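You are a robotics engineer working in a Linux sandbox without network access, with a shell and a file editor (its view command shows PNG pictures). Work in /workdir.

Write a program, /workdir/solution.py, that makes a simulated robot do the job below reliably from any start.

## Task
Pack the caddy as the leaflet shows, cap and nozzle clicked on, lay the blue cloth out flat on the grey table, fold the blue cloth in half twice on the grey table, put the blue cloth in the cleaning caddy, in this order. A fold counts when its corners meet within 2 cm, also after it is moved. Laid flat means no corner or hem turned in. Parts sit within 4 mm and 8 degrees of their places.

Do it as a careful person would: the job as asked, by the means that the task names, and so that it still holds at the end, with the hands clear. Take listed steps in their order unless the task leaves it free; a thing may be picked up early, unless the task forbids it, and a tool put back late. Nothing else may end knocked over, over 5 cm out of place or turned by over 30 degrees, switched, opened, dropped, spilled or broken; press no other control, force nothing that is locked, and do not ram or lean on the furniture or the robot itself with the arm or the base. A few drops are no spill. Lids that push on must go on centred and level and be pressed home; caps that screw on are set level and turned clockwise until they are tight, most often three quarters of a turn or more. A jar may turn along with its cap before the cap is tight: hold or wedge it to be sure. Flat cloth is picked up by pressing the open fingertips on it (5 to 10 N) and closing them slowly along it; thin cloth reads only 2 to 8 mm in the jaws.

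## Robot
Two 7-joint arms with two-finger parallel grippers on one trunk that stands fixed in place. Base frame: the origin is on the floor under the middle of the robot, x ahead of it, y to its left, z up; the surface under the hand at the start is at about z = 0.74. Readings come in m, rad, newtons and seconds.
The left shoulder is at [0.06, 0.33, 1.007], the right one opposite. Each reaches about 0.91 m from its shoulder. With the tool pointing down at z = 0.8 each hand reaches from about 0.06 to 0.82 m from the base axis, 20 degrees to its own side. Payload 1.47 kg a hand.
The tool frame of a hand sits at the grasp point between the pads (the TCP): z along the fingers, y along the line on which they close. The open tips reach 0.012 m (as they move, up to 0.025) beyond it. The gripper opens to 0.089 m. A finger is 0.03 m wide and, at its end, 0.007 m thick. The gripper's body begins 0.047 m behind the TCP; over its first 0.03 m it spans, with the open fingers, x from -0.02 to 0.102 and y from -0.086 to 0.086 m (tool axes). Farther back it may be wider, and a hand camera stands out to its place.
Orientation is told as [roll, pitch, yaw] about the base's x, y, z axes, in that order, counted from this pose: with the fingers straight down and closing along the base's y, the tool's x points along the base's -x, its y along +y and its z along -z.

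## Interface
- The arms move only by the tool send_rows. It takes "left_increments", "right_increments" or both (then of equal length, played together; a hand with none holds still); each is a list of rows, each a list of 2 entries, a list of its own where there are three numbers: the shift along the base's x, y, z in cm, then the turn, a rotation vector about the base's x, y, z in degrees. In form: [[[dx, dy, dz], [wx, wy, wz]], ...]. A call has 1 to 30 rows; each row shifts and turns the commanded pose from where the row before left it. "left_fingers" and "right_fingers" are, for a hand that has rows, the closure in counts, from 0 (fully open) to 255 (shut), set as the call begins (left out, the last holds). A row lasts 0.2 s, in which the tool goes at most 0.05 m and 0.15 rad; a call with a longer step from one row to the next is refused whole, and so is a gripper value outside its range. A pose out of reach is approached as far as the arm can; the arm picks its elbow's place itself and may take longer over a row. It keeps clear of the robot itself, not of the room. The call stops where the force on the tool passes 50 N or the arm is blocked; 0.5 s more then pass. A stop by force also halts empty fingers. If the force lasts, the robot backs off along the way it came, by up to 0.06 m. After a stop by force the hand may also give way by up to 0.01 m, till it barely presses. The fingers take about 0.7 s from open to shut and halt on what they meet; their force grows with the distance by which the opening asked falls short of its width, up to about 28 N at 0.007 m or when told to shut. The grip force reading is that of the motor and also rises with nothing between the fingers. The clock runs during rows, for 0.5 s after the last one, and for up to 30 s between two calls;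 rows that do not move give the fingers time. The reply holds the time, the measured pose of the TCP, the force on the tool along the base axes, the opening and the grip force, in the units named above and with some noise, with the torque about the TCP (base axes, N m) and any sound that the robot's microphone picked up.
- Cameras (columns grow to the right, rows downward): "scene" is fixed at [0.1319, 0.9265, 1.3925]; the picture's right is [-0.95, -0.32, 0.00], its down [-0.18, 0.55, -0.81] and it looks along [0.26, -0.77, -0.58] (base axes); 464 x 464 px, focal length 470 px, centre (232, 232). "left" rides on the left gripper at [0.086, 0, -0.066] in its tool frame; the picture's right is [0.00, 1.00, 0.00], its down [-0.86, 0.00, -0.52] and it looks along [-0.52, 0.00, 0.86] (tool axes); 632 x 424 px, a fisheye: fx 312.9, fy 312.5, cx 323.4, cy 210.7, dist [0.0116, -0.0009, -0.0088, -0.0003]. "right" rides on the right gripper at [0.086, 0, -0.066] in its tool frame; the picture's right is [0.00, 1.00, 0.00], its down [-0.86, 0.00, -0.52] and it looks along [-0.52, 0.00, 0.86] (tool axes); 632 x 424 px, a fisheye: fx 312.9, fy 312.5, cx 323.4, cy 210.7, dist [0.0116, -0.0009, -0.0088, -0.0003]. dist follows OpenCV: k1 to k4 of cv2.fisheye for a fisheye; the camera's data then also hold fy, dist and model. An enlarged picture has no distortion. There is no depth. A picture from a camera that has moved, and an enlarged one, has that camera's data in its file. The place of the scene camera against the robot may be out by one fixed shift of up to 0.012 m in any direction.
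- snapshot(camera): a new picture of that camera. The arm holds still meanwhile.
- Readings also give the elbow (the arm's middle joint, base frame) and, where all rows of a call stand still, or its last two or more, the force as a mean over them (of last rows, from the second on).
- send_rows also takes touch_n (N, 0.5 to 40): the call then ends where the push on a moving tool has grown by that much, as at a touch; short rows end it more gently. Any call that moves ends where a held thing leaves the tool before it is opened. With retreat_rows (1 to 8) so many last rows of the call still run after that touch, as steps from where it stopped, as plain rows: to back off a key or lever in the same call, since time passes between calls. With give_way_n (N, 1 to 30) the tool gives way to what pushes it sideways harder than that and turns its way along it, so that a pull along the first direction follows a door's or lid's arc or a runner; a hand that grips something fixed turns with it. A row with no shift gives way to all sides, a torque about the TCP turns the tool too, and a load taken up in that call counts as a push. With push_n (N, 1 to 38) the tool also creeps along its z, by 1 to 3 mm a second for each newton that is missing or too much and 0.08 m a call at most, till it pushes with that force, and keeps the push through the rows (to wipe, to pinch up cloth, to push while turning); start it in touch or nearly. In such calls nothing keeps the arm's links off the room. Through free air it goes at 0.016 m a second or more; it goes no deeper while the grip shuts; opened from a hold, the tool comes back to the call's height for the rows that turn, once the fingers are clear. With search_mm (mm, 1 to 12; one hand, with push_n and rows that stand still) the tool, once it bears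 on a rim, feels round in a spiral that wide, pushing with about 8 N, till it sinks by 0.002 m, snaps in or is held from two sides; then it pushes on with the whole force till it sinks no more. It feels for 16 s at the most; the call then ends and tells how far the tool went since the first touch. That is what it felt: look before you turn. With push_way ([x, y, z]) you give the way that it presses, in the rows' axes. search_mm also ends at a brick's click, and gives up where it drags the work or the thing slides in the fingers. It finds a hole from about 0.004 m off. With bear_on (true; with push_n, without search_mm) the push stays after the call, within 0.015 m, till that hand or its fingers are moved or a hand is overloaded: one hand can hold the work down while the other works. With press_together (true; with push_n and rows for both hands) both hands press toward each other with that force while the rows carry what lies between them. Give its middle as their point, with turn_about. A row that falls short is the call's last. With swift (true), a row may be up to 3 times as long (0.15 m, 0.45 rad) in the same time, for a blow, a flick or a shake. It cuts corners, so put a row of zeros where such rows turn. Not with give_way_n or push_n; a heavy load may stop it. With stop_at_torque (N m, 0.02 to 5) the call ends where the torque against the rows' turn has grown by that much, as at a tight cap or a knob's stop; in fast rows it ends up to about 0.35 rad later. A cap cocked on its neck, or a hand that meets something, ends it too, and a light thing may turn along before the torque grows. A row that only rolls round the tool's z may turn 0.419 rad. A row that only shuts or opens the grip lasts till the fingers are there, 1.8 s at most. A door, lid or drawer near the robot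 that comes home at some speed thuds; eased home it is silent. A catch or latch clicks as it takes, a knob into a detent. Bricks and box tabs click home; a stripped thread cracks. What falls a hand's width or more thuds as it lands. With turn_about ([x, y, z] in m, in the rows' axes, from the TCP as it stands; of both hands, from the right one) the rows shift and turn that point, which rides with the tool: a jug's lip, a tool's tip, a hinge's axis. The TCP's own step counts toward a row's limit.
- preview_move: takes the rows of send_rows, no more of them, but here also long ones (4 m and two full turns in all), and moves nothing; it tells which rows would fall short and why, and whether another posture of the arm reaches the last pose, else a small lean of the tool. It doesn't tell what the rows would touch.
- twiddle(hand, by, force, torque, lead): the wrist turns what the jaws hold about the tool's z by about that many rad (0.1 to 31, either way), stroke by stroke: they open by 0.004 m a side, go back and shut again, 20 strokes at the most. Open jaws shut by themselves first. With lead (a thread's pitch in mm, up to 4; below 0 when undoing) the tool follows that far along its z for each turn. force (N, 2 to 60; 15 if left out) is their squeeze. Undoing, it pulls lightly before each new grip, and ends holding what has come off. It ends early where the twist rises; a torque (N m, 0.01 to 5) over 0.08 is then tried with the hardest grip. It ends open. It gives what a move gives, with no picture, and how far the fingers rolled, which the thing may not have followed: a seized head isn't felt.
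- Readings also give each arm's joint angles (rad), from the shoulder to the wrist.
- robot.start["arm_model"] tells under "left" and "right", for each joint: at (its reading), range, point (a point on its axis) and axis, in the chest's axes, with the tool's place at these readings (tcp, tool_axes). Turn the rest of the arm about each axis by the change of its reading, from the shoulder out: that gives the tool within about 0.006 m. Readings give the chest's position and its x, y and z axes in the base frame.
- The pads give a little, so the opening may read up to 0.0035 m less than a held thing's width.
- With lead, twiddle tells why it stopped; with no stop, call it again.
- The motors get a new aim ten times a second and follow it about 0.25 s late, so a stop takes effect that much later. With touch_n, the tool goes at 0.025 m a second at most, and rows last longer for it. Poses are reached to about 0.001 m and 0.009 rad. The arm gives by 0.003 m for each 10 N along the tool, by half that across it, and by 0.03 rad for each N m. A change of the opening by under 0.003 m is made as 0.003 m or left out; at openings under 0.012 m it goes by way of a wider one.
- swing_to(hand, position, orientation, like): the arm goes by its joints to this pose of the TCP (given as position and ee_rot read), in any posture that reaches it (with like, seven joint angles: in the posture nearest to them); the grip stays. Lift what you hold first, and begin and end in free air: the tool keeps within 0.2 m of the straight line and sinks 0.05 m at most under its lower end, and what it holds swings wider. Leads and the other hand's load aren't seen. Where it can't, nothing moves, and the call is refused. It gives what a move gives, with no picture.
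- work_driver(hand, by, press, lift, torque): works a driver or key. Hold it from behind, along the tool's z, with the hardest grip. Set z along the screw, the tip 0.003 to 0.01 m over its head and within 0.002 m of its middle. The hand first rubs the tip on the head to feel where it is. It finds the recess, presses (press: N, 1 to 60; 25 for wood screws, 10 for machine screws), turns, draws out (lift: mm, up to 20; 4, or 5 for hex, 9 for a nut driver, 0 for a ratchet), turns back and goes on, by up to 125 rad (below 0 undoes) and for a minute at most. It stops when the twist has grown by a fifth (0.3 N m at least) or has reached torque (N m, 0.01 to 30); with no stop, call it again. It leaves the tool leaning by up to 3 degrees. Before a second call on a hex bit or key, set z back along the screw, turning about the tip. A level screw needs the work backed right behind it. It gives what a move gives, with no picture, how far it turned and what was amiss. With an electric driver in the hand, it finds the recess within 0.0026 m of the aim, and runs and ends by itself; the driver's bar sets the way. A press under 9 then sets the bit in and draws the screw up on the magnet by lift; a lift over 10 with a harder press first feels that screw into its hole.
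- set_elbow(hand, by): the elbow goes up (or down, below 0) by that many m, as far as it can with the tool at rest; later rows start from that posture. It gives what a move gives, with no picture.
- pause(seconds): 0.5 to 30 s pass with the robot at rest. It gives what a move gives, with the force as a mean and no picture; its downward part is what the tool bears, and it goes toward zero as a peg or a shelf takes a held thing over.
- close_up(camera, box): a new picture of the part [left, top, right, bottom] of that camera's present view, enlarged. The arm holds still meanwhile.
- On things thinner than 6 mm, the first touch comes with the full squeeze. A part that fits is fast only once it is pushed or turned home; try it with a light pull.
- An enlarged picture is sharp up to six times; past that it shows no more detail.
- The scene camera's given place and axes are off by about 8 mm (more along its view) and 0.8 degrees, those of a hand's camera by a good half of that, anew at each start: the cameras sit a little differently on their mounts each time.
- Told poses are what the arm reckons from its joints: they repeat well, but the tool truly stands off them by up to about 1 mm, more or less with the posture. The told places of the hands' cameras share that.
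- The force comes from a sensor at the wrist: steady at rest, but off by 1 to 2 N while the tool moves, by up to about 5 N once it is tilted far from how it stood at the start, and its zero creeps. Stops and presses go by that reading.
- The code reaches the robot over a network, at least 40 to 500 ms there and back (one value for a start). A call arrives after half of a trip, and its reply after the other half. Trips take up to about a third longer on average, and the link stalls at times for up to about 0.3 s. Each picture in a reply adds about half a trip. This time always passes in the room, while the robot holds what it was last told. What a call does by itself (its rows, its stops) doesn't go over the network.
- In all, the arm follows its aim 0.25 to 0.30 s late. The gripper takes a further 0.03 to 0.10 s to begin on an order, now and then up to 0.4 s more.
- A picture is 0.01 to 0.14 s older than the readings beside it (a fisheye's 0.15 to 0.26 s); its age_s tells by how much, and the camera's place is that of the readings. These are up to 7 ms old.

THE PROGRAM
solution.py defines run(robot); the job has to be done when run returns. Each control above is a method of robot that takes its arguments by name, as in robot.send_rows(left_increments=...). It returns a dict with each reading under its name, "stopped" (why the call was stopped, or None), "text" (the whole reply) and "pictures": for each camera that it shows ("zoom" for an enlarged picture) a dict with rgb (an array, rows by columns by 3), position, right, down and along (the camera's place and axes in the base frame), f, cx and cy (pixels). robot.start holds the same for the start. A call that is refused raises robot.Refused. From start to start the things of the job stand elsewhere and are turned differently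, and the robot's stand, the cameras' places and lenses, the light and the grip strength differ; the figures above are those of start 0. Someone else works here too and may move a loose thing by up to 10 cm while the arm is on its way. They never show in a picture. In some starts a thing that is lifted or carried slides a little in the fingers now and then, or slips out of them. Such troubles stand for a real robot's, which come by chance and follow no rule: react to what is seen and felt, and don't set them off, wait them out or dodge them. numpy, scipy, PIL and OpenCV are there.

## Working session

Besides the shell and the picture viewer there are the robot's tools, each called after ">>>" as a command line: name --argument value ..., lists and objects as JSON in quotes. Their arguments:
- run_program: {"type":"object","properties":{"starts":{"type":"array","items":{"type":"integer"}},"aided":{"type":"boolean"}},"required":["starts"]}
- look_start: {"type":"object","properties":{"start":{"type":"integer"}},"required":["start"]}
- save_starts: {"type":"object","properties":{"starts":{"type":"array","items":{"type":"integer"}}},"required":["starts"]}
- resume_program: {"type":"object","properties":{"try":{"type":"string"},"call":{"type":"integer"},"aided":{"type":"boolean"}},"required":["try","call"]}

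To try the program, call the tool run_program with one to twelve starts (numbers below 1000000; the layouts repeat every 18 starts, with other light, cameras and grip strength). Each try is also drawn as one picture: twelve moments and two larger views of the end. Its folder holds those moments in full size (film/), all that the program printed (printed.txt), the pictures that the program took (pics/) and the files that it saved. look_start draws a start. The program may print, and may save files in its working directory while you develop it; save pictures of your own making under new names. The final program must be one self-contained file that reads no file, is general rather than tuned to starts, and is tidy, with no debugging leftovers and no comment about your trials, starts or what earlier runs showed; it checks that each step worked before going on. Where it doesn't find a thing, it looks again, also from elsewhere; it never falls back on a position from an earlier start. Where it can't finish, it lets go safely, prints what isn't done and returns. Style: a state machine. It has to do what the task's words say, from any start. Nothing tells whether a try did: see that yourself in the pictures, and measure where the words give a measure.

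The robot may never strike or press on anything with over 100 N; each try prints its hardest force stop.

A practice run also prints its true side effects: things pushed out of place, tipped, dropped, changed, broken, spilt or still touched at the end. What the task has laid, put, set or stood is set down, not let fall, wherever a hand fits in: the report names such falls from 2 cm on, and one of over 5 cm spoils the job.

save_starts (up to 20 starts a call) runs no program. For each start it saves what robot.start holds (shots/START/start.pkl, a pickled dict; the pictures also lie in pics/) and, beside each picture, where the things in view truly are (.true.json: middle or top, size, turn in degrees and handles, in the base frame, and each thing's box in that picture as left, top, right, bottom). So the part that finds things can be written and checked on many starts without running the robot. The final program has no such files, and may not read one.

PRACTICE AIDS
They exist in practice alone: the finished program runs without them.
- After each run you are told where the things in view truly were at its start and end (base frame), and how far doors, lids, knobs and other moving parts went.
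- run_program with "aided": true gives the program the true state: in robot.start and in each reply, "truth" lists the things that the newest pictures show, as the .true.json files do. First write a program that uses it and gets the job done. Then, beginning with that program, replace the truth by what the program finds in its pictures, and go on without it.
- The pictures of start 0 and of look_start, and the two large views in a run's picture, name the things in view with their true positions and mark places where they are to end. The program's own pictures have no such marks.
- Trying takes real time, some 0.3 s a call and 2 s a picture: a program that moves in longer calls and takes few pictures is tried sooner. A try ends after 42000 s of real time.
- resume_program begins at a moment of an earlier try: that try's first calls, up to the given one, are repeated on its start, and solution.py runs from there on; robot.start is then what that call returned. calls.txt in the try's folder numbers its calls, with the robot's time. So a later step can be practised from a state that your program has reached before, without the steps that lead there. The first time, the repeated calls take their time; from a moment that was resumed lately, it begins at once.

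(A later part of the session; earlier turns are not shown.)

```bash
cd /workdir; cat src/c_parts.py
```

```text
# ---------------------------------------------------------------- the parts

class Part:
    """A round part: its profile as (height, radius, colour up to the next ring) in mm, and how it can rest."""

    def __init__(self, name, profile, tilts, edge_image, fair_fit=0.42):
        self.name, self.tilts, self.edge_image, self.fair_fit = name, np.radians(tilts), edge_image, fair_fit
        self.heights, self.radii = np.array([ring[:2] for ring in profile]).T / 1000
        self.colours = [ring[2] for ring in profile[:-1]]
        self.edged = [colour not in (None, "white") for colour in self.colours]
        self.length, self.radius = self.heights.max(), self.radii.max()

    def radius_at(self, height):
        return float(np.interp(height, self.heights[1:-1], self.radii[1:-1]))

    def rise(self, axis):
        """The height of its middle over its lowest point."""
        heights = (self.heights - self.length / 2) * axis[2] - self.radii * np.linalg.norm(axis[:2])
        return float(-heights.min())


def redness(view, inside):
    return view.rgb @ np.float32([0.5, -1, 0.5])


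def greenness(view, inside):
    return -redness(view, inside)


def blackness(view, inside):
    """Falls from a black part to whatever is beside it, but no further from its shadow to the lit table."""
    light = view.rgb.max(2)
    own = np.median(light[inside]) if inside.any() else 0.3
    return -0.6 * np.log(np.clip(light, 0.05, 1.6 * own + 0.03))


def lack_of_blue(view, inside):
    return -view.rgb[..., 2]


SPRAY = Part("spray", [(0, 0, "green"), (0, 16, "green"), (2, 18, "green"), (37, 18, "white"), (70.5, 18.3, "green"),
                       (77, 18.3, "green"), (83, 13.5, "green"), (83, 11, "white"), (94.5, 11, "white"),
                       (94.5, 6.8, "white"), (107, 6.8, "white"), (107, 0, None)], (0, 90), greenness)
BLOWER = Part("blower", [(0, 0, "red"), (0, 17.3, "red"), (2.5, 20.3, "red"), (28, 20.3, "red"), (40, 25.2, "red"),
                         (60, 25.2, "red"), (66, 22.5, "red"), (82, 9.4, "red"), (85, 9.4, "red"), (85, 3.8, None),
                         (95, 3.8, None), (95, 0, None)], (0, 82.6), redness)
CAP = Part("cap", [(0, 0, "green"), (0, 13.85, "green"), (28.3, 13.85, "green"), (30, 12.4, "green"), (30, 0, None)],
           (0, 90, 180), greenness)
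NOZZLE = Part("nozzle", [(0, 0, "dark"), (0, 7.15, "dark"), (15, 7.15, "dark"), (45.8, 2, "dark"), (45.8, 0, None)],
              (100, 0), blackness, 0.55)
BRUSH = Part("brush", [(0, 0, None), (0, 8, None), (15, 8, "yellow"), (66, 8, None), (83, 8, "dark"),
                       (106, 12.1, "dark"), (114, 5.6, "dark"), (114, 0, None)], (0, 88), lack_of_blue)
PARTS = (SPRAY, BRUSH, BLOWER, CAP, NOZZLE)


@dataclass
class Placed:
    """A part at a place: its middle, the direction of its top, and how well the picture bore that out."""
    part: Part
    centre: np.ndarray
    axis: np.ndarray
    score: float = 1.0

    def at(self, height):
        return self.centre + np.multiply.outer(np.asarray(height) - self.part.length / 2, self.axis)

    @property
    def tilt(self):
        return angle(self.axis, UP)

    def rings(self, count=20):
        first = unit(np.cross(self.axis, [0.13, 0.57, 0.81]))
        turns = np.arange(count)[:, None] * 2 * np.pi / count
        spokes = np.cos(turns) * first + np.sin(turns) * np.cross(self.axis, first)
        return self.at(self.part.heights)[:, None] + self.part.radii[:, None, None] * spokes

    def moved(self, shift, rotation=np.eye(3)):
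        return Placed(self.part, self.centre + shift, rotation @ self.axis, self.score)

    def stencil(self, eye, to_pixels, shape):
        """The number of the profile's section that shows in each pixel, from 1; 0 beside the part."""
        rings = np.int32(np.clip(to_pixels(self.rings()), -2000, 2000) * 16)
        heights = self.part.heights
        level = (eye - self.at(0)) @ self.axis
        image = np.zeros(shape, np.uint8)
        for i in np.argsort(-np.abs((heights[1:] + heights[:-1]) / 2 - level)):
            cv2.fillConvexPoly(image, cv2.convexHull(rings[i:i + 2].reshape(-1, 2)), int(i) + 1, shift=4)
        return image

    def cover(self, view):
        return self.stencil(view.origin, view.pixels, view.rgb.shape[:2]) > 0

    def outline(self, view, floor=0.0, hidden=False):
        """Points and normals of the coloured sections' silhouette, as far as it shows above that height."""
        h, r = self.part.heights, self.part.radii
        level = (view.origin - self.at(0)) @ self.axis
        away = view.origin - self.at(level)
        facing, distance = unit(away), np.linalg.norm(away)
        faces = unit(np.c_[np.diff(h), -np.diff(r)])
        found = []
        for i, edged in enumerate(self.part.edged):
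            count = int(np.hypot(h[i + 1] - h[i], r[i + 1] - r[i]) / 0.002)
            for s in (np.arange(count) + 0.5) / max(count, 1) if edged and faces[i, 0] > 0.1 else ():
                height, radius = h[i] + s * (h[i + 1] - h[i]), r[i] + s * (r[i + 1] - r[i])
                cosine = faces[i] @ (radius, height - level) / (faces[i, 0] * distance)
                if abs(cosine) < 1:
                    found += [(height, radius, side * np.arccos(cosine), *faces[i]) for side in (1, -1)]
            for phi in np.arange(0.5, int(3000 * r[i])) * 2 * np.pi / max(int(3000 * r[i]), 1) if i else ():
                sight = np.array([distance * np.cos(phi) - r[i], level - h[i]])
                if edged and self.part.edged[i - 1] and (faces[i - 1] @ sight) * (faces[i] @ sight) < 0:
                    normal = np.array([sight[1], -sight[0]])
                    found.append((h[i], r[i], phi, *(normal * np.sign(normal @ (faces[i - 1] + faces[i])))))
        height, radius, phi, outwards, upwards = np.array(found).T
        spokes = np.outer(np.cos(phi), facing) + np.outer(np.sin(phi), np.cross(self.axis, facing))
        points = self.at(height) + radius[:, None] * spokes
        normals = unit(outwards[:, None] * spokes + np.outer(upwards, self.axis))
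        free = view.sample(self.cover(view) | view.fingers | hidden, points + 2.5 * view.grain(self.centre) * normals) < 0.5
        return points[free & (points[:, 2] > floor)], normals[free & (points[:, 2] > floor)]


def resting(part, tilt, azimuth, support, view, point):
    """The part at rest in that way, with its middle on the line of sight to the point."""
    axis = np.cos(tilt) * UP + np.sin(tilt) * heading(azimuth)
    ray = point - view.origin
    return Placed(part, view.origin + ray * (support + part.rise(axis) - view.origin[2]) / ray[2], axis)


def ways_to_rest(part, supports):
    for tilt in part.tilts:
        yield from product((tilt,), np.arange(24) * np.pi / 12 if 0 < tilt < 3 else (0.0,), supports)


def match_shapes(part, view, evidence, seed, supports):
    """Every way for the part to rest near that point, scored by how it covers its colours; best first."""
    cell, sight = part.length / 32, unit(seed - view.origin)
    across = unit(np.cross(sight, view.axes[1]))
    plane = np.array([across, np.cross(sight, across)])

    def to_cells(points):
        rays = points - view.origin
        return rays @ plane.T / (rays @ sight)[..., None] * np.linalg.norm(seed - view.origin) / cell + 32

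    grid = seed + (np.dstack(np.meshgrid(np.arange(101), np.arange(101))) - 50) * cell @ plane
    unseen = np.nan_to_num(view.sample(view.fingers | (~view.on_table & (part is NOZZLE)), grid), nan=1.0)
    seen = {colour: np.nan_to_num(view.sample(image, grid)) for colour, image in evidence.items()}
    matches = []
    for tilt, azimuth, support in ways_to_rest(part, supports):
        sections = resting(part, tilt, azimuth, support, view, seed).stencil(view.origin, to_cells, (65, 65))
        around = cv2.dilate(np.uint8(sections > 0), np.ones((9, 9))) > 0
        score, area = 0.0, 1.0
        for colour in evidence:
            inside = np.array([False] + [own == colour for own in part.colours])[sections]
            score += cv2.matchTemplate(seen[colour], np.float32(inside * 2.0 - around), cv2.TM_CCORR)
            score += cv2.matchTemplate(unseen, np.float32(inside * 0.25), cv2.TM_CCORR)
            area += inside.sum()
        _, best, _, (column, row) = cv2.minMaxLoc(score, np.uint8(around[50:13:-1, 50:13:-1]))
        placed = resting(part, tilt, azimuth, support, view, grid[row + 32, column + 32])
        matches.append(replace(placed, score=best / area))
    return sorted(matches, key=lambda placed: -placed.score)


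def in_work_area(point):
    """On the table, and short of the leaflet and the basket."""
    x, y = point[:2]
    return NEAR_EDGE - 0.03 < x < (FAR_EDGE if y > -0.2 else 0.69) and abs(y) < 0.72


def spot(part, view, room, near=None):
    """Rough places of the part in a picture, each as its list of matches."""
    taken = view.fingers | room.hides(view, but=part)
    evidence = {colour: view.coloured(colour) & ~taken for colour in dict.fromkeys(part.colours[::-1]) if colour}
    width = max(1, int(min(0.25 * part.radius, 0.003) / view.grain(view.on_level(view.size / 2, TABLE))))
    seeds = []
    for colour in (colour for colour in evidence if colour != "white"):
        solid = cv2.morphologyEx(np.uint8(evidence[colour]), cv2.MORPH_OPEN, np.ones((width, width)))
        _, _, stats, middles = cv2.connectedComponentsWithStats(solid)
        for pixels, middle in zip(stats[1:, cv2.CC_STAT_AREA], middles[1:]):
            for height in (0.02, 0.09) if part is SPRAY or part is BRUSH and colour == "dark" else (0.02,):
                seed = view.on_level(middle, TABLE + height)
                share = pixels * view.grain(seed) ** 2 / (part.radius * min(part.length, 4 * part.radius))
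                close = near is None or np.linalg.norm((seed - near)[:2]) < 0.14
                if close and 0.15 < share < 6 and in_work_area(seed):
                    seeds.append((abs(np.log(share / 1.3)) + (colour == "dark"), seed))
    seeds = [seed for _, seed in sorted(seeds, key=lambda pair: pair[0])[:8]]
    places = [match_shapes(part, view, evidence, seed, room.supports(seed, 0.05)) for seed in seeds]
    places = [[placed for placed in matches if room.bears(placed, 0.012)] for matches in places]
    return [matches for matches in places if matches and matches[0].score > 0.3]


def merit(placed):
    """A rough match's score, made up for what the parts of several colours lose by them."""
    return placed.score * (1.65 if placed.part in (SPRAY, BRUSH) else 1.0)


def sightings(parts, view, room, near=None):
    """Rough places of these parts, the likeliest first; none overlaps a better one of its own part, or another's best."""
    kept, claims = [], []
    for matches in sorted((m for part in parts for m in spot(part, view, room, near)), key=lambda m: -merit(m[0])):
        part, cover = matches[0].part, matches[0].cover(view)
        if all((cover & claim).sum() < 0.35 * min(cover.sum(), claim.sum()) for claim, only in claims if only in (None, part)):
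            claims.append((cover, part if any(known[0].part is part for known in kept) else None))
            kept.append(matches)
    return kept


def ruled_out(placed, view, seen):
    """Whether the close view that shows the seen part has no room for that other one, or shows its place bare."""
    spine, other_spine = (p.at(np.linspace(0.15, 0.85, 9) * p.part.length) for p in (placed, seen))
    if np.linalg.norm(spine[:, None] - other_spine, axis=-1).min() < 0.6 * (placed.part.radius + seen.part.radius):
        return True
    shown = view.sample(view.fingers | seen.cover(view), spine) < 0.5
    own = np.any([view.coloured(colour) for colour in set(placed.part.colours) - {None}], axis=0)
    width = int(0.016 / view.grain(placed.centre))
    return shown.all() and not (view.sample(cv2.dilate(np.uint8(own), np.ones((width, width))), spine) > 0.5).any()


def settle(placed, view, plane=np.eye(3), step=0.0):
    """Slides and turns a roughly placed part in a plane, to where most of its outline meets some edge."""
    points, normals = placed.outline(view)
    if len(points) < 12:
        return placed
    image, every = placed.part.edge_image(view, placed.cover(view)), len(points) // 45 + 1
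    step = max(view.grain(placed.centre), placed.part.length / 100, step)
    shifts = step * np.array(list(product(range(-9, 10), repeat=2))) @ plane[:2]
    best = (0.0, placed)
    for yaw in np.radians(range(-14, 15, 2)) if abs(placed.axis @ plane[2]) < 0.9 else (0.0,):
        R = turn(yaw * plane[2])
        tried = placed.centre + (points[::every] - placed.centre) @ R.T + shifts[:, None]
        across = 0.8 * step * normals[::every] @ R.T
        fall = np.nan_to_num(view.sample(image, tried - across) - view.sample(image, tried + across))
        scores = np.sqrt(np.clip(np.maximum(fall, -0.5 * fall), 0, 0.15)).mean(1)
        if scores.max() > best[0]:
            best = (scores.max(), placed.moved(shifts[scores.argmax()], R))
    return best[1]


def fit_outline(start, view, shifts, turns, farthest=0.004, **shown):
    """Moves a placed part onto its edges. The priors hold it to its start: each row is a direction over its spread."""
    placed, image = start, start.part.edge_image(view, start.cover(view))
    for reach in np.geomspace(farthest, 0.0009, 5 if farthest > 0.002 else 3):
        reach = max(reach, 2.5 * view.grain(start.centre))
        points, normals = placed.outline(view, **shown)
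        if len(points) < 12:
            return replace(start, score=0.0)
        leans = np.cross(placed.axis, turns)
        prior_rows = np.r_[np.c_[shifts, 0 * shifts], np.c_[0 * leans, leans], np.eye(6) * np.repeat([30, 1], 3)]
        prior_misses = np.r_[shifts @ (start.centre - placed.centre), turns @ (start.axis - placed.axis), [0] * 6]
        equations = edge_equations(view, image, points, normals, placed.centre, reach, 0.03)
        step, met = robust_solution(*equations, reach / 6, prior_rows, prior_misses)
        placed = replace(placed.moved(step[:3], turn(step[3:])), score=met)
    return placed


def fit_resting(start, view):
    level = np.eye(3)[:2] if abs(start.axis[2]) > 0.99 else UP[None]
    return fit_outline(settle(start, view), view, UP[None] / 0.0002, level / 0.004, start.part.length / 40)


def open_end_shows(cap, view):
    """Whether the end of the cap that faces the camera is the hollow one; None where it is seen edge on."""
    facing = unit(view.origin - cap.centre) @ cap.axis
    if abs(facing) < 0.25:
        return None
    end = cap.at(CAP.length * (facing > 0))
    spokes = unit(cap.rings(48)[1] - cap.at(0))
    rim, bore = view.sample(view.rgb[..., 1], end + np.array([0.0127, 0.0108])[:, None, None] * spokes)
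    inner = view.sample(view.rgb[..., 1], end + np.linspace(0.002, 0.0108, 6)[:, None, None] * spokes)
    return bool(np.nanpercentile(inner, 85) > 1.3 * np.nanpercentile(inner, 10) and
                np.nanpercentile(bore / rim, 25) < 0.85)


def propped_up(placed, view, room):
    """A lying part with its top end lifted on to the board, if that is where the end appears."""
    part = placed.part
    heights = np.array([[TABLE + part.radii[1]], [BOARD_TOP + part.radii[-2]]])
    foot, tip = view.on_level(view.pixels(placed.at([0, part.length])), heights)
    floors = look_up(room.floors(), np.array([foot, tip]))
    if abs(placed.axis[2]) > 0.3 or not np.allclose(floors, [TABLE, BOARD_TOP]):
        return replace(placed, score=0.0)
    return fit_resting(Placed(part, (foot + tip) / 2, unit(tip - foot)), view)


def pin_down(matches, view, room):
    """The exact place of a part from its rough matches."""
    kinds = {}
    for placed in matches:
        forward = placed.axis[:2] @ matches[0].axis[:2] >= 0
        kinds.setdefault((round(placed.tilt, 2), round(placed.centre[2], 3), forward), placed)
    fits = [fit_resting(placed, view) for placed in kinds.values() if placed.score > matches[0].score - 0.35]
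    best = max(fits, key=lambda placed: placed.score + 0.3 * room.bears(placed, 0.003))
    propped = propped_up(best, view, room)
    if propped.score > max(best.score - 0.03, 0.4):
        return propped
    if best.score < 0.45:
        loose = fit_outline(best, view, UP[None] / 0.01, np.eye(3) / 0.3)
        best = replace(loose, score=loose.score - 0.15) if loose.score > best.score + 0.2 else best
    if best.part is CAP:
        hollow = open_end_shows(best, view)
        if hollow is not None and hollow == ((view.origin - best.centre) @ best.axis > 0):
            best = replace(fit_resting(replace(best, axis=-best.axis), view), score=best.score)
    return best


# ---------------------------------------------------------------- the caddy and the board

class Slab:
    """A flat wooden thing, in its own frame: its outline, its pockets, its round holes and its pegs."""

    def __init__(self, top, colour, outline, pockets=(), holes=(), pegs=()):
        self.top, self.colour, self.outline = top, colour, self.corners(*outline)
        self.pockets, self.holes, self.pegs = [self.corners(*pocket) for pocket in pockets], holes, pegs
        points, outward = [], []
        for corners, way in [(self.outline, 1)] + [(pocket, -1) for pocket in self.pockets]:
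            for a, b in zip(corners, np.roll(corners, -1, 0)):
                shares = np.linspace(0.05, 0.95, int(np.linalg.norm(b - a) / 0.012) + 4)
                points += list(a + shares[:, None] * (b - a))
                outward += [way * unit(np.cross(b - a, UP))] * len(shares)
        for x, y, radius in holes if pockets else ():
            points += list([x, y, 0] + radius * SPOKES)
            outward += list(-SPOKES)
        self.edge_points, self.edge_outward = np.array(points), np.array(outward)

    @staticmethod
    def corners(left, near, right, far):
        return np.array([[left, near, 0], [right, near, 0], [right, far, 0], [left, far, 0]])


SPOKES = np.array([heading(a) for a in np.arange(20) * np.pi / 10])
HOLES = {SPRAY: (-0.085, 0.118, 0.0195), BRUSH: (0.0, 0.118, 0.0091), BLOWER: (0.085, 0.118, 0.0215)}
CADDY = Slab(CADDY_TOP, "tan", (-0.123, -0.155, 0.123, 0.155), [(-0.118, -0.15, 0.118, 0.078)], HOLES.values())
BOARD = Slab(BOARD_TOP, "wood", (-0.04, -0.16, 0.04, 0.16), holes=[(0, 0, 0.009)], pegs=[(0, 0.06, 0), (0, -0.06, 0)])


@dataclass
class Laid:
    """A slab on the table, by the middle of its top and its turn, and how well the picture bore that out."""
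    slab: Slab
    centre: np.ndarray
    yaw: float
    score: float = 1.0

    def place(self, own):
        return self.centre + np.asarray(own, float) @ turn(self.yaw * UP).T

    def own(self, point):
        return (np.asarray(point, float) - self.centre) @ turn(self.yaw * UP)


def wood_image(view):
    return view.rgb @ np.float32([0.8, 0.4, -0.5])


def spot_slab(slab, view, room):
    """A slab's rough place: its edges are tried at every turn round the patch that best fills its outline."""
    cell = 0.004
    grid = np.dstack([*np.meshgrid(np.arange(0.0, 1.0, cell), np.arange(-0.95, 0.75, cell)), np.zeros((425, 250))])
    grid += slab.top * UP
    wood = np.nan_to_num(view.sample(view.coloured(slab.colour) & ~view.fingers, grid))
    for laid in (laid for known, laid in room.slabs.items() if known is not slab):
        wood[(np.abs(laid.own(grid)) < laid.slab.outline[2] + 0.01)[..., :2].all(-1)] = 0
    filled = 0.0
    for yaw in np.arange(18) * np.pi / 18:
        corners = Laid(slab, np.zeros(3), yaw).place(slab.outline)[:, :2] / cell + 55
        inside = cv2.fillConvexPoly(np.zeros((111, 111), np.float32), np.int32(corners), 1)
        filled = np.maximum(filled, cv2.filter2D(wood, -1, 2 * inside - cv2.dilate(inside, np.ones((19, 19)))))
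    filled[(grid[..., 0] < NEAR_EDGE) | (grid[..., 0] > FAR_EDGE) | (np.abs(grid[..., 1]) > 0.62)] = 0
    image = view.sample(wood_image(view), grid)
    slopes = [np.clip(np.nan_to_num(cv2.Sobel(image, cv2.CV_32F, *order)), -0.8, 0.8) for order in ((1, 0), (0, 1))]
    shifts = np.array(list(product(range(-11, 12), repeat=2)))
    best = Laid(slab, grid[0, 0], 0.0, 0.0)
    while best.score < 0.5 and filled.max() > 0.1 * inside.sum():
        seed = grid[np.unravel_index(filled.argmax(), filled.shape)]
        filled[np.linalg.norm(grid - seed, axis=-1) < 0.2] = 0
        for yaw in np.arange(180) * np.pi / 90:
            cells = np.rint((Laid(slab, seed, yaw).place(slab.edge_points) - grid[0, 0])[:, :2] / cell).astype(int)
            columns, rows = np.clip(cells + shifts[:, None], 0, np.array(image.shape[::-1]) - 1).transpose(2, 0, 1)
            normals = slab.edge_outward @ turn(yaw * UP).T
            scores = -(slopes[0][rows, columns] * normals[:, 0] + slopes[1][rows, columns] * normals[:, 1]).mean(1)
            if scores.max() > best.score:
                best = Laid(slab, seed + np.r_[shifts[scores.argmax()] * cell, 0], yaw, scores.max())
    return best


def fit_slab(laid, view, hidden):
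    """Moves a slab onto its edges; the score is the share of those in view that are met."""
    slab, image = laid.slab, wood_image(view)
    for reach in (0.005, 0.004, 0.0025, 0.0015, 0.001):
        reach = max(reach, 2 * view.grain(laid.centre))
        shown = view.sample(hidden | view.fingers, laid.place(slab.edge_points)) < 0.5
        if shown.sum() < 12:
            return replace(laid, score=0.0)
        points, outward = laid.place(slab.edge_points[shown]), slab.edge_outward[shown] @ turn(laid.yaw * UP).T
        normals = across_view(view, points, np.cross(UP, outward), outward)
        rows, misses, trust = edge_equations(view, image, points, normals, laid.centre, reach, 0.03)
        spread = np.array([0.01, 0.01, 0.0003, 0.05])
        step, met = robust_solution(rows[:, [0, 1, 2, 5]], misses, trust, reach / 5, np.diag(1 / spread),
                                    np.array([0, 0, slab.top - laid.centre[2], 0]) / spread)
        laid = Laid(slab, laid.centre + step[:3], laid.yaw + step[3], met)
    return laid
```

```bash
cd /workdir; cat src/e_plan.py; cat src/dev.py src/dev2.py exp/p1.py
```

```text
# ---------------------------------------------------------------- how to carry a part

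STAND_OFF = 0.065
ENTRY = {SPRAY: 0.024, BRUSH: 0.024, BLOWER: 0.024, CAP: 0.024, NOZZLE: 0.01}
BASES = {CAP: (SPRAY, 0.083), NOZZLE: (BLOWER, 0.085)}


class Grip:
    """A way to hold a part: the angle of its top from the back of the hand towards the camera (degrees), the height
    on the part that lies between the pads, how far behind the tips and towards the camera that is (mm), and a cost."""

    def __init__(self, slant, height, depth, shift=0.0, cost=0.0):
        self.slant, self.cost = np.radians(slant), cost
        self.height, self.depth, self.shift = height / 1000, depth / 1000, shift / 1000

    def width(self, part):
        return 2 * part.radius_at(max(self.height - 0.005, 0.003))

    def poses(self, placed):
        """Tool poses all round the part that hold it so, with the jaws closing nearly level."""
        axis = placed.axis
        first = unit(np.cross(axis, UP if abs(axis[2]) < 0.95 else heading(0)))
        turns = np.arange(24)[:, None] * np.pi / 12
        y = np.cos(turns) * first + np.sin(turns) * np.cross(axis, first)
        x = np.sin(self.slant) * axis + np.cos(self.slant) * np.cross(axis, y)
        R = np.dstack([x, y, np.cross(x, y)])
        R = R[(np.abs(y[:, 2]) < 0.3) & (R[:, 2, 2] < 0.2) & (x[:, 2] > -0.42)]
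        return placed.at(self.height) - R @ [self.shift, 0, tip_length(self.width(placed.part)) - self.depth], R


GRIPS = {
    SPRAY: [Grip(0, 66, 11), Grip(40, 60, 15), Grip(70, 52, 11), Grip(90, 50, 15), Grip(-90, 50, 15)],
    BLOWER: [Grip(0, 50, 12), Grip(40, 50, 15), Grip(65, 50, 16), Grip(82.6, 50, 18), Grip(-82.6, 50, 18)],
    BRUSH: [Grip(38, 54, 12), Grip(50, 58, 14), Grip(65, 58, 14), Grip(72, 60, 4.5, cost=0.5), Grip(88, 60, 8.5),
            Grip(-88, 60, 8.5)],
    CAP: [Grip(0, 19, 11), Grip(35, 20, 7, cost=0.2), Grip(75, 19, 8.5), Grip(90, 17, 12), Grip(-90, 15, 12),
          Grip(160, 12, 9, -5), Grip(-110, 14, 7, -3), Grip(180, 13, 13), Grip(90, 28, 12, cost=0.4),
          Grip(90, 2, 12, cost=0.4), Grip(-90, 28, 12, cost=0.4), Grip(-90, 2, 12, cost=0.4)],
    NOZZLE: [Grip(100, 16.5, 6), Grip(95, 16.5, 4.9, cost=0.15), Grip(90, 16.5, 3.7, cost=0.4), Grip(-100, 12, 6.5),
             Grip(100, 0, 8.5, cost=0.3), Grip(-100, 0, 8.5, cost=0.3), Grip(0, 12, 8)]}


@dataclass
class Hold:
    """A hand at a part: its pose, its joints, how wide it can open there, and what speaks against it."""
    p: np.ndarray
    R: np.ndarray
    q: np.ndarray
    opening: float
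    cost: float


@dataclass
class Transfer:
    """One trip of a part: to its seat, or to a free spot where the other hand or another grip takes over."""
    hand: str
    grip: Grip
    pick: Hold
    place: Hold
    target: Placed
    final: bool
    cost: float


def seat_of(part, room):
    """Where the part belongs."""
    if part in BASES:
        base, height = room.parts[BASES[part][0]], BASES[part][1]
        return Placed(part, base.at(height + part.length / 2), base.axis)
    hole = room.slabs[CADDY].place([*HOLES[part][:2], 0])
    return Placed(part, at_height(hole, HOLE_FLOOR + part.length / 2), UP)


def stand_off(p, R, rise=0.0):
    return p - STAND_OFF * R[..., 2] + rise * UP


class Planner:
    """Finds the cheapest chain of one or two trips that brings a part to its seat."""

    def __init__(self, body, room, part, failed=()):
        self.body, self.part, self.failed = body, part, failed
        self.heights = room.heights((part,), max(0.74, room.parts[part].centre[0] + 0.07))
        self.obstacles = Obstacles(self.heights)
        self.at_seat = Obstacles(room.heights(but=(part, BASES[part][0]))) if part in BASES else self.obstacles
        self.seat = seat_of(part, room)
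        self.seats = {(hand, grip): self.holds(hand, grip, [self.seat], self.at_seat, ENTRY[part])[0]
                      for hand, grip in product(HANDS, GRIPS[part])}

    def holds(self, hand, grip, places, obstacles, rise=0.0):
        """For each place of the part, the ways in which that hand can hold it there."""
        poses = [grip.poses(placed) for placed in places]
        owner = np.repeat(np.arange(len(places)), [len(p) for p, _ in poses])
        p, R = (np.concatenate(column) for column in zip(*poses))
        arm, width, found = self.body.arms[hand], grip.width(self.part), [[] for _ in places]
        (fingers, rest), (wide, wide_rest) = (hand_shape(width, width + extra) for extra in (0.009, 0.02))
        keep = np.linalg.norm(p - 0.25 * R[..., 2] - arm.shoulder, axis=1) < 0.73
        p, R, owner = p[keep], R[keep], owner[keep]
        short = np.maximum(-obstacles.clearance(p, R, fingers, 0.0025), 0) / np.maximum(-R[:, 2, 2], 0.01)
        p = p - (short + 0.001 * (short > 0))[:, None] * R[..., 2]
        keep = (short < 0.55 * grip.depth - 0.001) & (obstacles.clearance(p, R, rest, 0.008) > 0.004)
        p, R, owner, short = p[keep], R[keep], owner[keep], short[keep]
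        q, back = arm.postures(p, R), stand_off(p, R, rise)
        slack = np.minimum(arm.slack(q), arm.slack(arm.postures(back, R)))
        height = np.minimum(obstacles.arm_clearance(arm, q), obstacles.clearance(p, R, wide_rest, 0.02) + 0.01)
        roomy = (obstacles.clearance(p, R, wide, 0.008) > -0.0005) & (obstacles.clearance(p, R, wide_rest, 0.008) > 0)
        cost = (3 * np.clip(0.3 - slack, 0, 1) + 15 * np.clip(0.04 - height, 0, 0.04) + 0.5 * ~roomy
                + 0.2 * np.arccos(np.clip(-R[:, 2, 2], -1, 1)) + 1.5 * np.abs(R[:, 2, 1])
                + 2.5 * np.clip(0.45 - q[:, 5], 0, 0.4) + 2 * short / grip.depth)
        for other_hand, place, turned in self.failed:
            alike = (np.linalg.norm(p - place, axis=1) < 0.03) & ((R * turned).sum((1, 2)) > 2.8)
            cost += 1.5 * alike * (other_hand == hand)
        for i in np.flatnonzero((slack > 0.03) & (obstacles.arm_clearance(arm, q) > 0)):
            found[owner[i]].append(Hold(p[i], R[i], q[i], width + (0.02 if roomy[i] else 0.009), cost[i]))
        return found

    def trip(self, hand, grip, picks, places, target, extra=0.0):
        now = self.body.joints(hand)
        trips = [Transfer(hand, grip, pick, place, target, target is self.seat, extra + grip.cost + pick.cost
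                          + place.cost + 0.04 * (np.abs(pick.q - now).sum() + np.abs(pick.q - place.q).sum()))
                 for pick, place in product(picks, places)]
        return min(trips, key=lambda trip: trip.cost, default=None)

    def free_spots(self):
        """A few well spread places on the bare table between the arms, with a cost for being hemmed in."""
        x, y = GRID[..., 0], GRID[..., 1]
        room = CELL * cv2.distanceTransform(np.uint8((self.heights < TABLE + 0.002) & (x > NEAR_EDGE)), cv2.DIST_L2, 5)
        merit = np.minimum(room, 0.1) - 0.15 * np.abs(y) - 0.2 * np.clip(x - 0.5, 0, 1)
        merit[(room < self.part.length / 2 + 0.015) | (x < NEAR_EDGE + 0.065) | (np.abs(y) > 0.3)] = -1
        spots = []
        while merit.max() > -1 and len(spots) < 10:
            cell = np.unravel_index(merit.argmax(), merit.shape)
            spots.append((GRID[cell], 6 * max(0.0, 0.09 - room[cell])))
            merit[np.linalg.norm(GRID - GRID[cell], axis=-1) < 0.06] = -1
        return spots

    def stopovers(self):
        """Ways to leave the part on the table, each with the cost of getting it from there to its seat."""
        tilts = [tilt for tilt in self.part.tilts if tilt < 3 and (tilt > 0 or self.part.radius > 0.013)]
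        axes = [np.cos(tilt) * UP + np.sin(tilt) * heading(azimuth)
                for tilt in tilts for azimuth in (np.arange(12) * np.pi / 6 if tilt else (0.0,))]
        pairs = list(product(self.free_spots(), axes))
        places = [Placed(self.part, spot + self.part.rise(axis) * UP, axis) for (spot, _), axis in pairs]
        costs = np.full(len(places), np.inf)
        for (hand, grip), seats in self.seats.items():
            for i, picks in enumerate(self.holds(hand, grip, places, self.obstacles) if seats and places else ()):
                best = [min(holds, key=lambda hold: hold.cost) for holds in (picks, seats) if holds]
                if picks:
                    onward = grip.cost + best[0].cost + best[1].cost + 0.04 * np.abs(best[0].q - best[1].q).sum()
                    costs[i] = min(costs[i], 0.6 + onward + pairs[i][0][1])
        return [(placed, cost) for placed, cost in zip(places, costs) if cost < np.inf]

    def plan(self, placed, patience):
        """The next trip for the part; the less patience is left, the more a stopover counts against it."""
        picks = {key: self.holds(*key, [placed], self.obstacles)[0] for key in self.seats}
        trips = [self.trip(*key, picks[key], self.seats[key], self.seat) for key in self.seats]
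        if min((trip.cost for trip in trips if trip), default=np.inf) > 1.0:
            stopovers = self.stopovers()
            for key in (key for key in self.seats if picks[key] and stopovers):
                holds = self.holds(*key, [target for target, _ in stopovers], self.obstacles)
                trips += [self.trip(*key, picks[key], places, target, cost + 2.0 * (1 - patience))
                          for places, (target, cost) in zip(holds, stopovers)]
        return min((trip for trip in trips if trip), key=lambda trip: trip.cost, default=None)

    def onward(self, trip):
        """A new end for a trip whose part is in the hand already."""
        ends = [(self.seat, 0.0, self.seats[trip.hand, trip.grip])]
        stopovers = self.stopovers()
        if stopovers:
            holds = self.holds(trip.hand, trip.grip, [target for target, _ in stopovers], self.obstacles)
            ends += [(*stopover, places) for stopover, places in zip(stopovers, holds)]
        here = replace(trip.pick, q=self.body.joints(trip.hand))
        trips = [self.trip(trip.hand, trip.grip, [here], places, target, cost) for target, cost, places in ends]
        return min((trip for trip in trips if trip), key=lambda trip: trip.cost, default=None)

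# ---- dev helpers
import time, pickle, traceback
np.set_printoptions(precision=4,suppress=True,linewidth=220)
_LOG=open('log.txt','w'); _T0=time.time(); _N=[0]; _CALLS=[]; _LAST=[None]
def say(*a):
    print(*a,file=_LOG); _LOG.flush()
_call=Body.call
def _logged(self,name,**k):
    r=_call(self,name,**k); _N[0]+=1; _LAST[0]=r
    _CALLS.append((_N[0],name,k,{a:b for a,b in r.items() if a not in('pictures',)},None))
    if r.get('stopped'): say('   #%d %s STOP %s'%(_N[0],name,r['stopped'][:110]))
    extra=[l for l in r['text'].split('\n') if not l.startswith(('left_','right_','chest','time_s','left joints','right joints','taken')) and 'of its own' not in l and 'stops so far' not in l and l[:40]!=(r.get('stopped') or '')[:40] and l.strip()]
    if extra: say('   #%d %s TEXT %s'%(_N[0],name,' | '.join(extra)[:300]))
    return r
Body.call=_logged
def show(b,tag,hands=HANDS):
    r=b.reading
    say('#%d t=%.1f real=%.0f %s'%(_N[0],r['time_s'],time.time()-_T0,tag),*['| %s %s F%s gap %.4f gf %.0f'%(h[0],r[h+'_position'],r[h+'_force'],r[h+'_finger_gap'],r[h+'_grip_force']) for h in hands])
def truth(name,r=None):
    for t in (r or _LAST[0]).get('truth',[]):
        if t['name']==name and 'centre' in t: return t
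def zoom(b,cam,point,half):
    v=View(b.robot.start['pictures'][cam]); u=v.pixels(point)
    if cam!='scene':
        p0,R0=np.array(b.robot.start[cam+'_position']),Rotation.from_euler('xyz',b.robot.start[cam+'_ee_rot']).as_matrix()@TOOL_DOWN
        p,R=b.pose(cam); u=v.pixels(p0+R0@R.T@(np.asarray(point)-p))
    H,W=v.rgb.shape[:2]; u=np.clip(u,half,[W-half,H-half])
    return b.call('close_up',camera=cam,box=[int(u[0]-half),int(u[1]-half),int(u[0]+half),int(u[1]+half)])
def dump(): pickle.dump(_CALLS,open('calls.pkl','wb'))
import os
START=int(os.getcwd().split('start')[-1].split('_')[0])
def layout(robot):
    c=truth('blue cloth',robot.start)['centre']
    C=[[0.446,-0.007],[0.441,0.025],[0.444,-0.023],[0.359,-0.024],[0.41,0.029],[0.45,0.09],[0.413,-0.066],[0.484,-0.026],[0.444,-0.012],[0.418,0.067],[0.441,0.042],[0.369,-0.01],[0.493,-0.031],[0.392,-0.056],[0.391,0.142],[0.462,0.008],[0.454,-0.088],[0.444,-0.077]]
    return int(np.argmin(np.linalg.norm(np.array(C)-c[:2],axis=1)))
def run(robot):
    try: experiment(robot)
    except Exception: say(traceback.format_exc()); print(traceback.format_exc()[-300:])
    dump()

# ---- dev wrappers
TN={SPRAY:'screen spray',BLOWER:'air blower',CAP:'spray cap',NOZZLE:'blower nozzle',BRUSH:'keyboard brush'}
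def mm(v): return np.round(1000*np.asarray(v),1)
def err(p):
    t=truth(TN[p.part]) if p is not None else None
    if p is None: return 'None'
    return '%s s%.2f %s t%.1f'%(p.part.name,p.score,p.centre,np.degrees(p.tilt))+(' ERR%s T%d'%(mm(p.centre-t['centre']),t['tilt']) if t else '')
_VIEWS=[]
def wrap(cls,name,after):
    f=getattr(cls,name)
    def g(self,*a,**k):
        r=f(self,*a,**k); after(self,r,*a,**k); return r
    g.__name__=name; setattr(cls,name,g)
def hold(h): return 'az%d ln%d c%.2f o%d'%(np.degrees(azimuth_of(np.cross(UP,h.R[:,1])))%360,np.degrees(np.arctan2(h.R[2,0],-h.R[2,2])),h.cost,1000*h.opening)
def trip(t): return 'NO PLAN' if t is None else '%s g%d/%d %.2f: %s > %s'%(t.hand,np.degrees(t.grip.slant),1000*t.grip.height,t.cost,hold(t.pick),hold(t.place))+(' FINAL' if t.final else ' @%.2f,%.2f'%tuple(t.target.centre[:2]))
wrap(Packer,'plan',lambda s,r:say('      plan',trip(r)))
wrap(Packer,'see_part',lambda s,r,*a:say('      see',err(r)))
_sh=Packer.see_held
def _see_held(s,v):
    n=s.in_hand(); r=_sh(s,v); say('      held nominal',err(n),'| fit',err(r),'d_tool',mm((r.centre-n.centre)@v.tool[1]),'dang %.1f'%np.degrees(angle(r.axis,n.axis))); return r
Packer.see_held=_see_held
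wrap(Packer,'press',lambda s,r,h,f,*a,**k:say('      press',f,k,'z %.4f'%s.body.at(h)[2],'F',s.body.force(h),'gap %.1f'%(1000*s.body.gap(h)),s.clicked,(truth(TN[s.part]) or {}).get('centre')))
wrap(Worker,'change_posture',lambda s,r,h,*a:say('      change_posture',h,s.body.at(h),s.body.joints(h)))
def _seat(s,r,v):
    t=truth('cleaning caddy'); l=s.room.slabs[CADDY]; line='      seat %s caddy s%.2f'%(r,l.score)
    if t and s.part in HOLES: line+=' hole ERR%s'%mm(l.place([*HOLES[s.part][:2],0])-Laid(CADDY,at_height(t['centre'],.769),np.radians(t['yaw'])).place([*HOLES[s.part][:2],0]))
    if s.part in BASES: line+=' base '+err(s.room.parts[BASES[s.part][0]])
    say(line)
wrap(Packer,'see_seat',_seat)
wrap(Packer,'feel_down',lambda s,r,h,*a:say('      down %.1f'%(1000*r),'F',s.body.force(h)))
wrap(Packer,'is_seated',lambda s,r,p:say('      seated',r,err(p),'off',mm(p.centre-seat_of(p.part,s.room).centre)) if np.linalg.norm(p.centre-seat_of(p.part,s.room).centre)<.05 else None)
wrap(Worker,'see_slab',lambda s,r,slab,v:say('      slab',slab.colour,r,*([s.room.slabs[slab].centre,round(np.degrees(s.room.slabs[slab].yaw)),'%.2f'%s.room.slabs[slab].score] if r else [])))
wrap(Worker,'see_parts',lambda s,r,v:say('      parts',' | '.join(err(p) for k,p in s.room.parts.items() if k not in s.room.packed)))
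wrap(Cameras,'calibrate',lambda s,r,h:say('      calib',h,mm(s.mounts[h][:3]),np.degrees(s.mounts[h][3:]).round(2),'met %.2f'%r[1],s.greys[h]))
def _travel(s,r,goals,*a,**k):
    for h,(p,R) in goals.items():
        if not r: say('      NOT ARRIVED',h,mm(s.body.at(h)-p),'q',s.body.joints(h),'want',s.body.arms[h].posture(p,R))
wrap(Worker,'travel',_travel)
def _look(s,v,h,*a,**k): _VIEWS.append((_N[0],h,v.tool,v.gap,s.mounts[h],s.greys[h],_LAST[0].get('truth')))
wrap(Cameras,'look',_look)
LIMIT=[480,70,4]
def drive(job,state):
    try:
        while state:
            h=job.trip.hand if getattr(job,'trip',None) else 'left'; b=job.body
            say('#%d t=%.1f real=%.0f %s %s | %s %s gap %.1f'%(_N[0],b.reading['time_s'],time.time()-_T0,state.__name__.upper(),getattr(job.part,'name',''),h[0],b.at(h),1000*b.gap(h)))
            if b.reading['time_s']>LIMIT[0] or sum(job.attempts.values())>LIMIT[1] or any(v>LIMIT[2] for k,v in job.attempts.items() if k.startswith('find')): raise GiveUp('dev limit %s'%dict(job.attempts))
            state=state()
    except GiveUp as e: say('GIVEUP',e); print('GIVEUP',e)
    finally: pickle.dump(_VIEWS,open('views.pkl','wb'))
def experiment(robot):
    class J(Packer):
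        def after_packing(self):
            for h in HANDS: self.park(h)
    j=J(robot); drive(j,j.look_round); print('packed',[p.name for p in PARTS if p in j.room.packed],'t=%.0f'%j.body.reading['time_s'])
```

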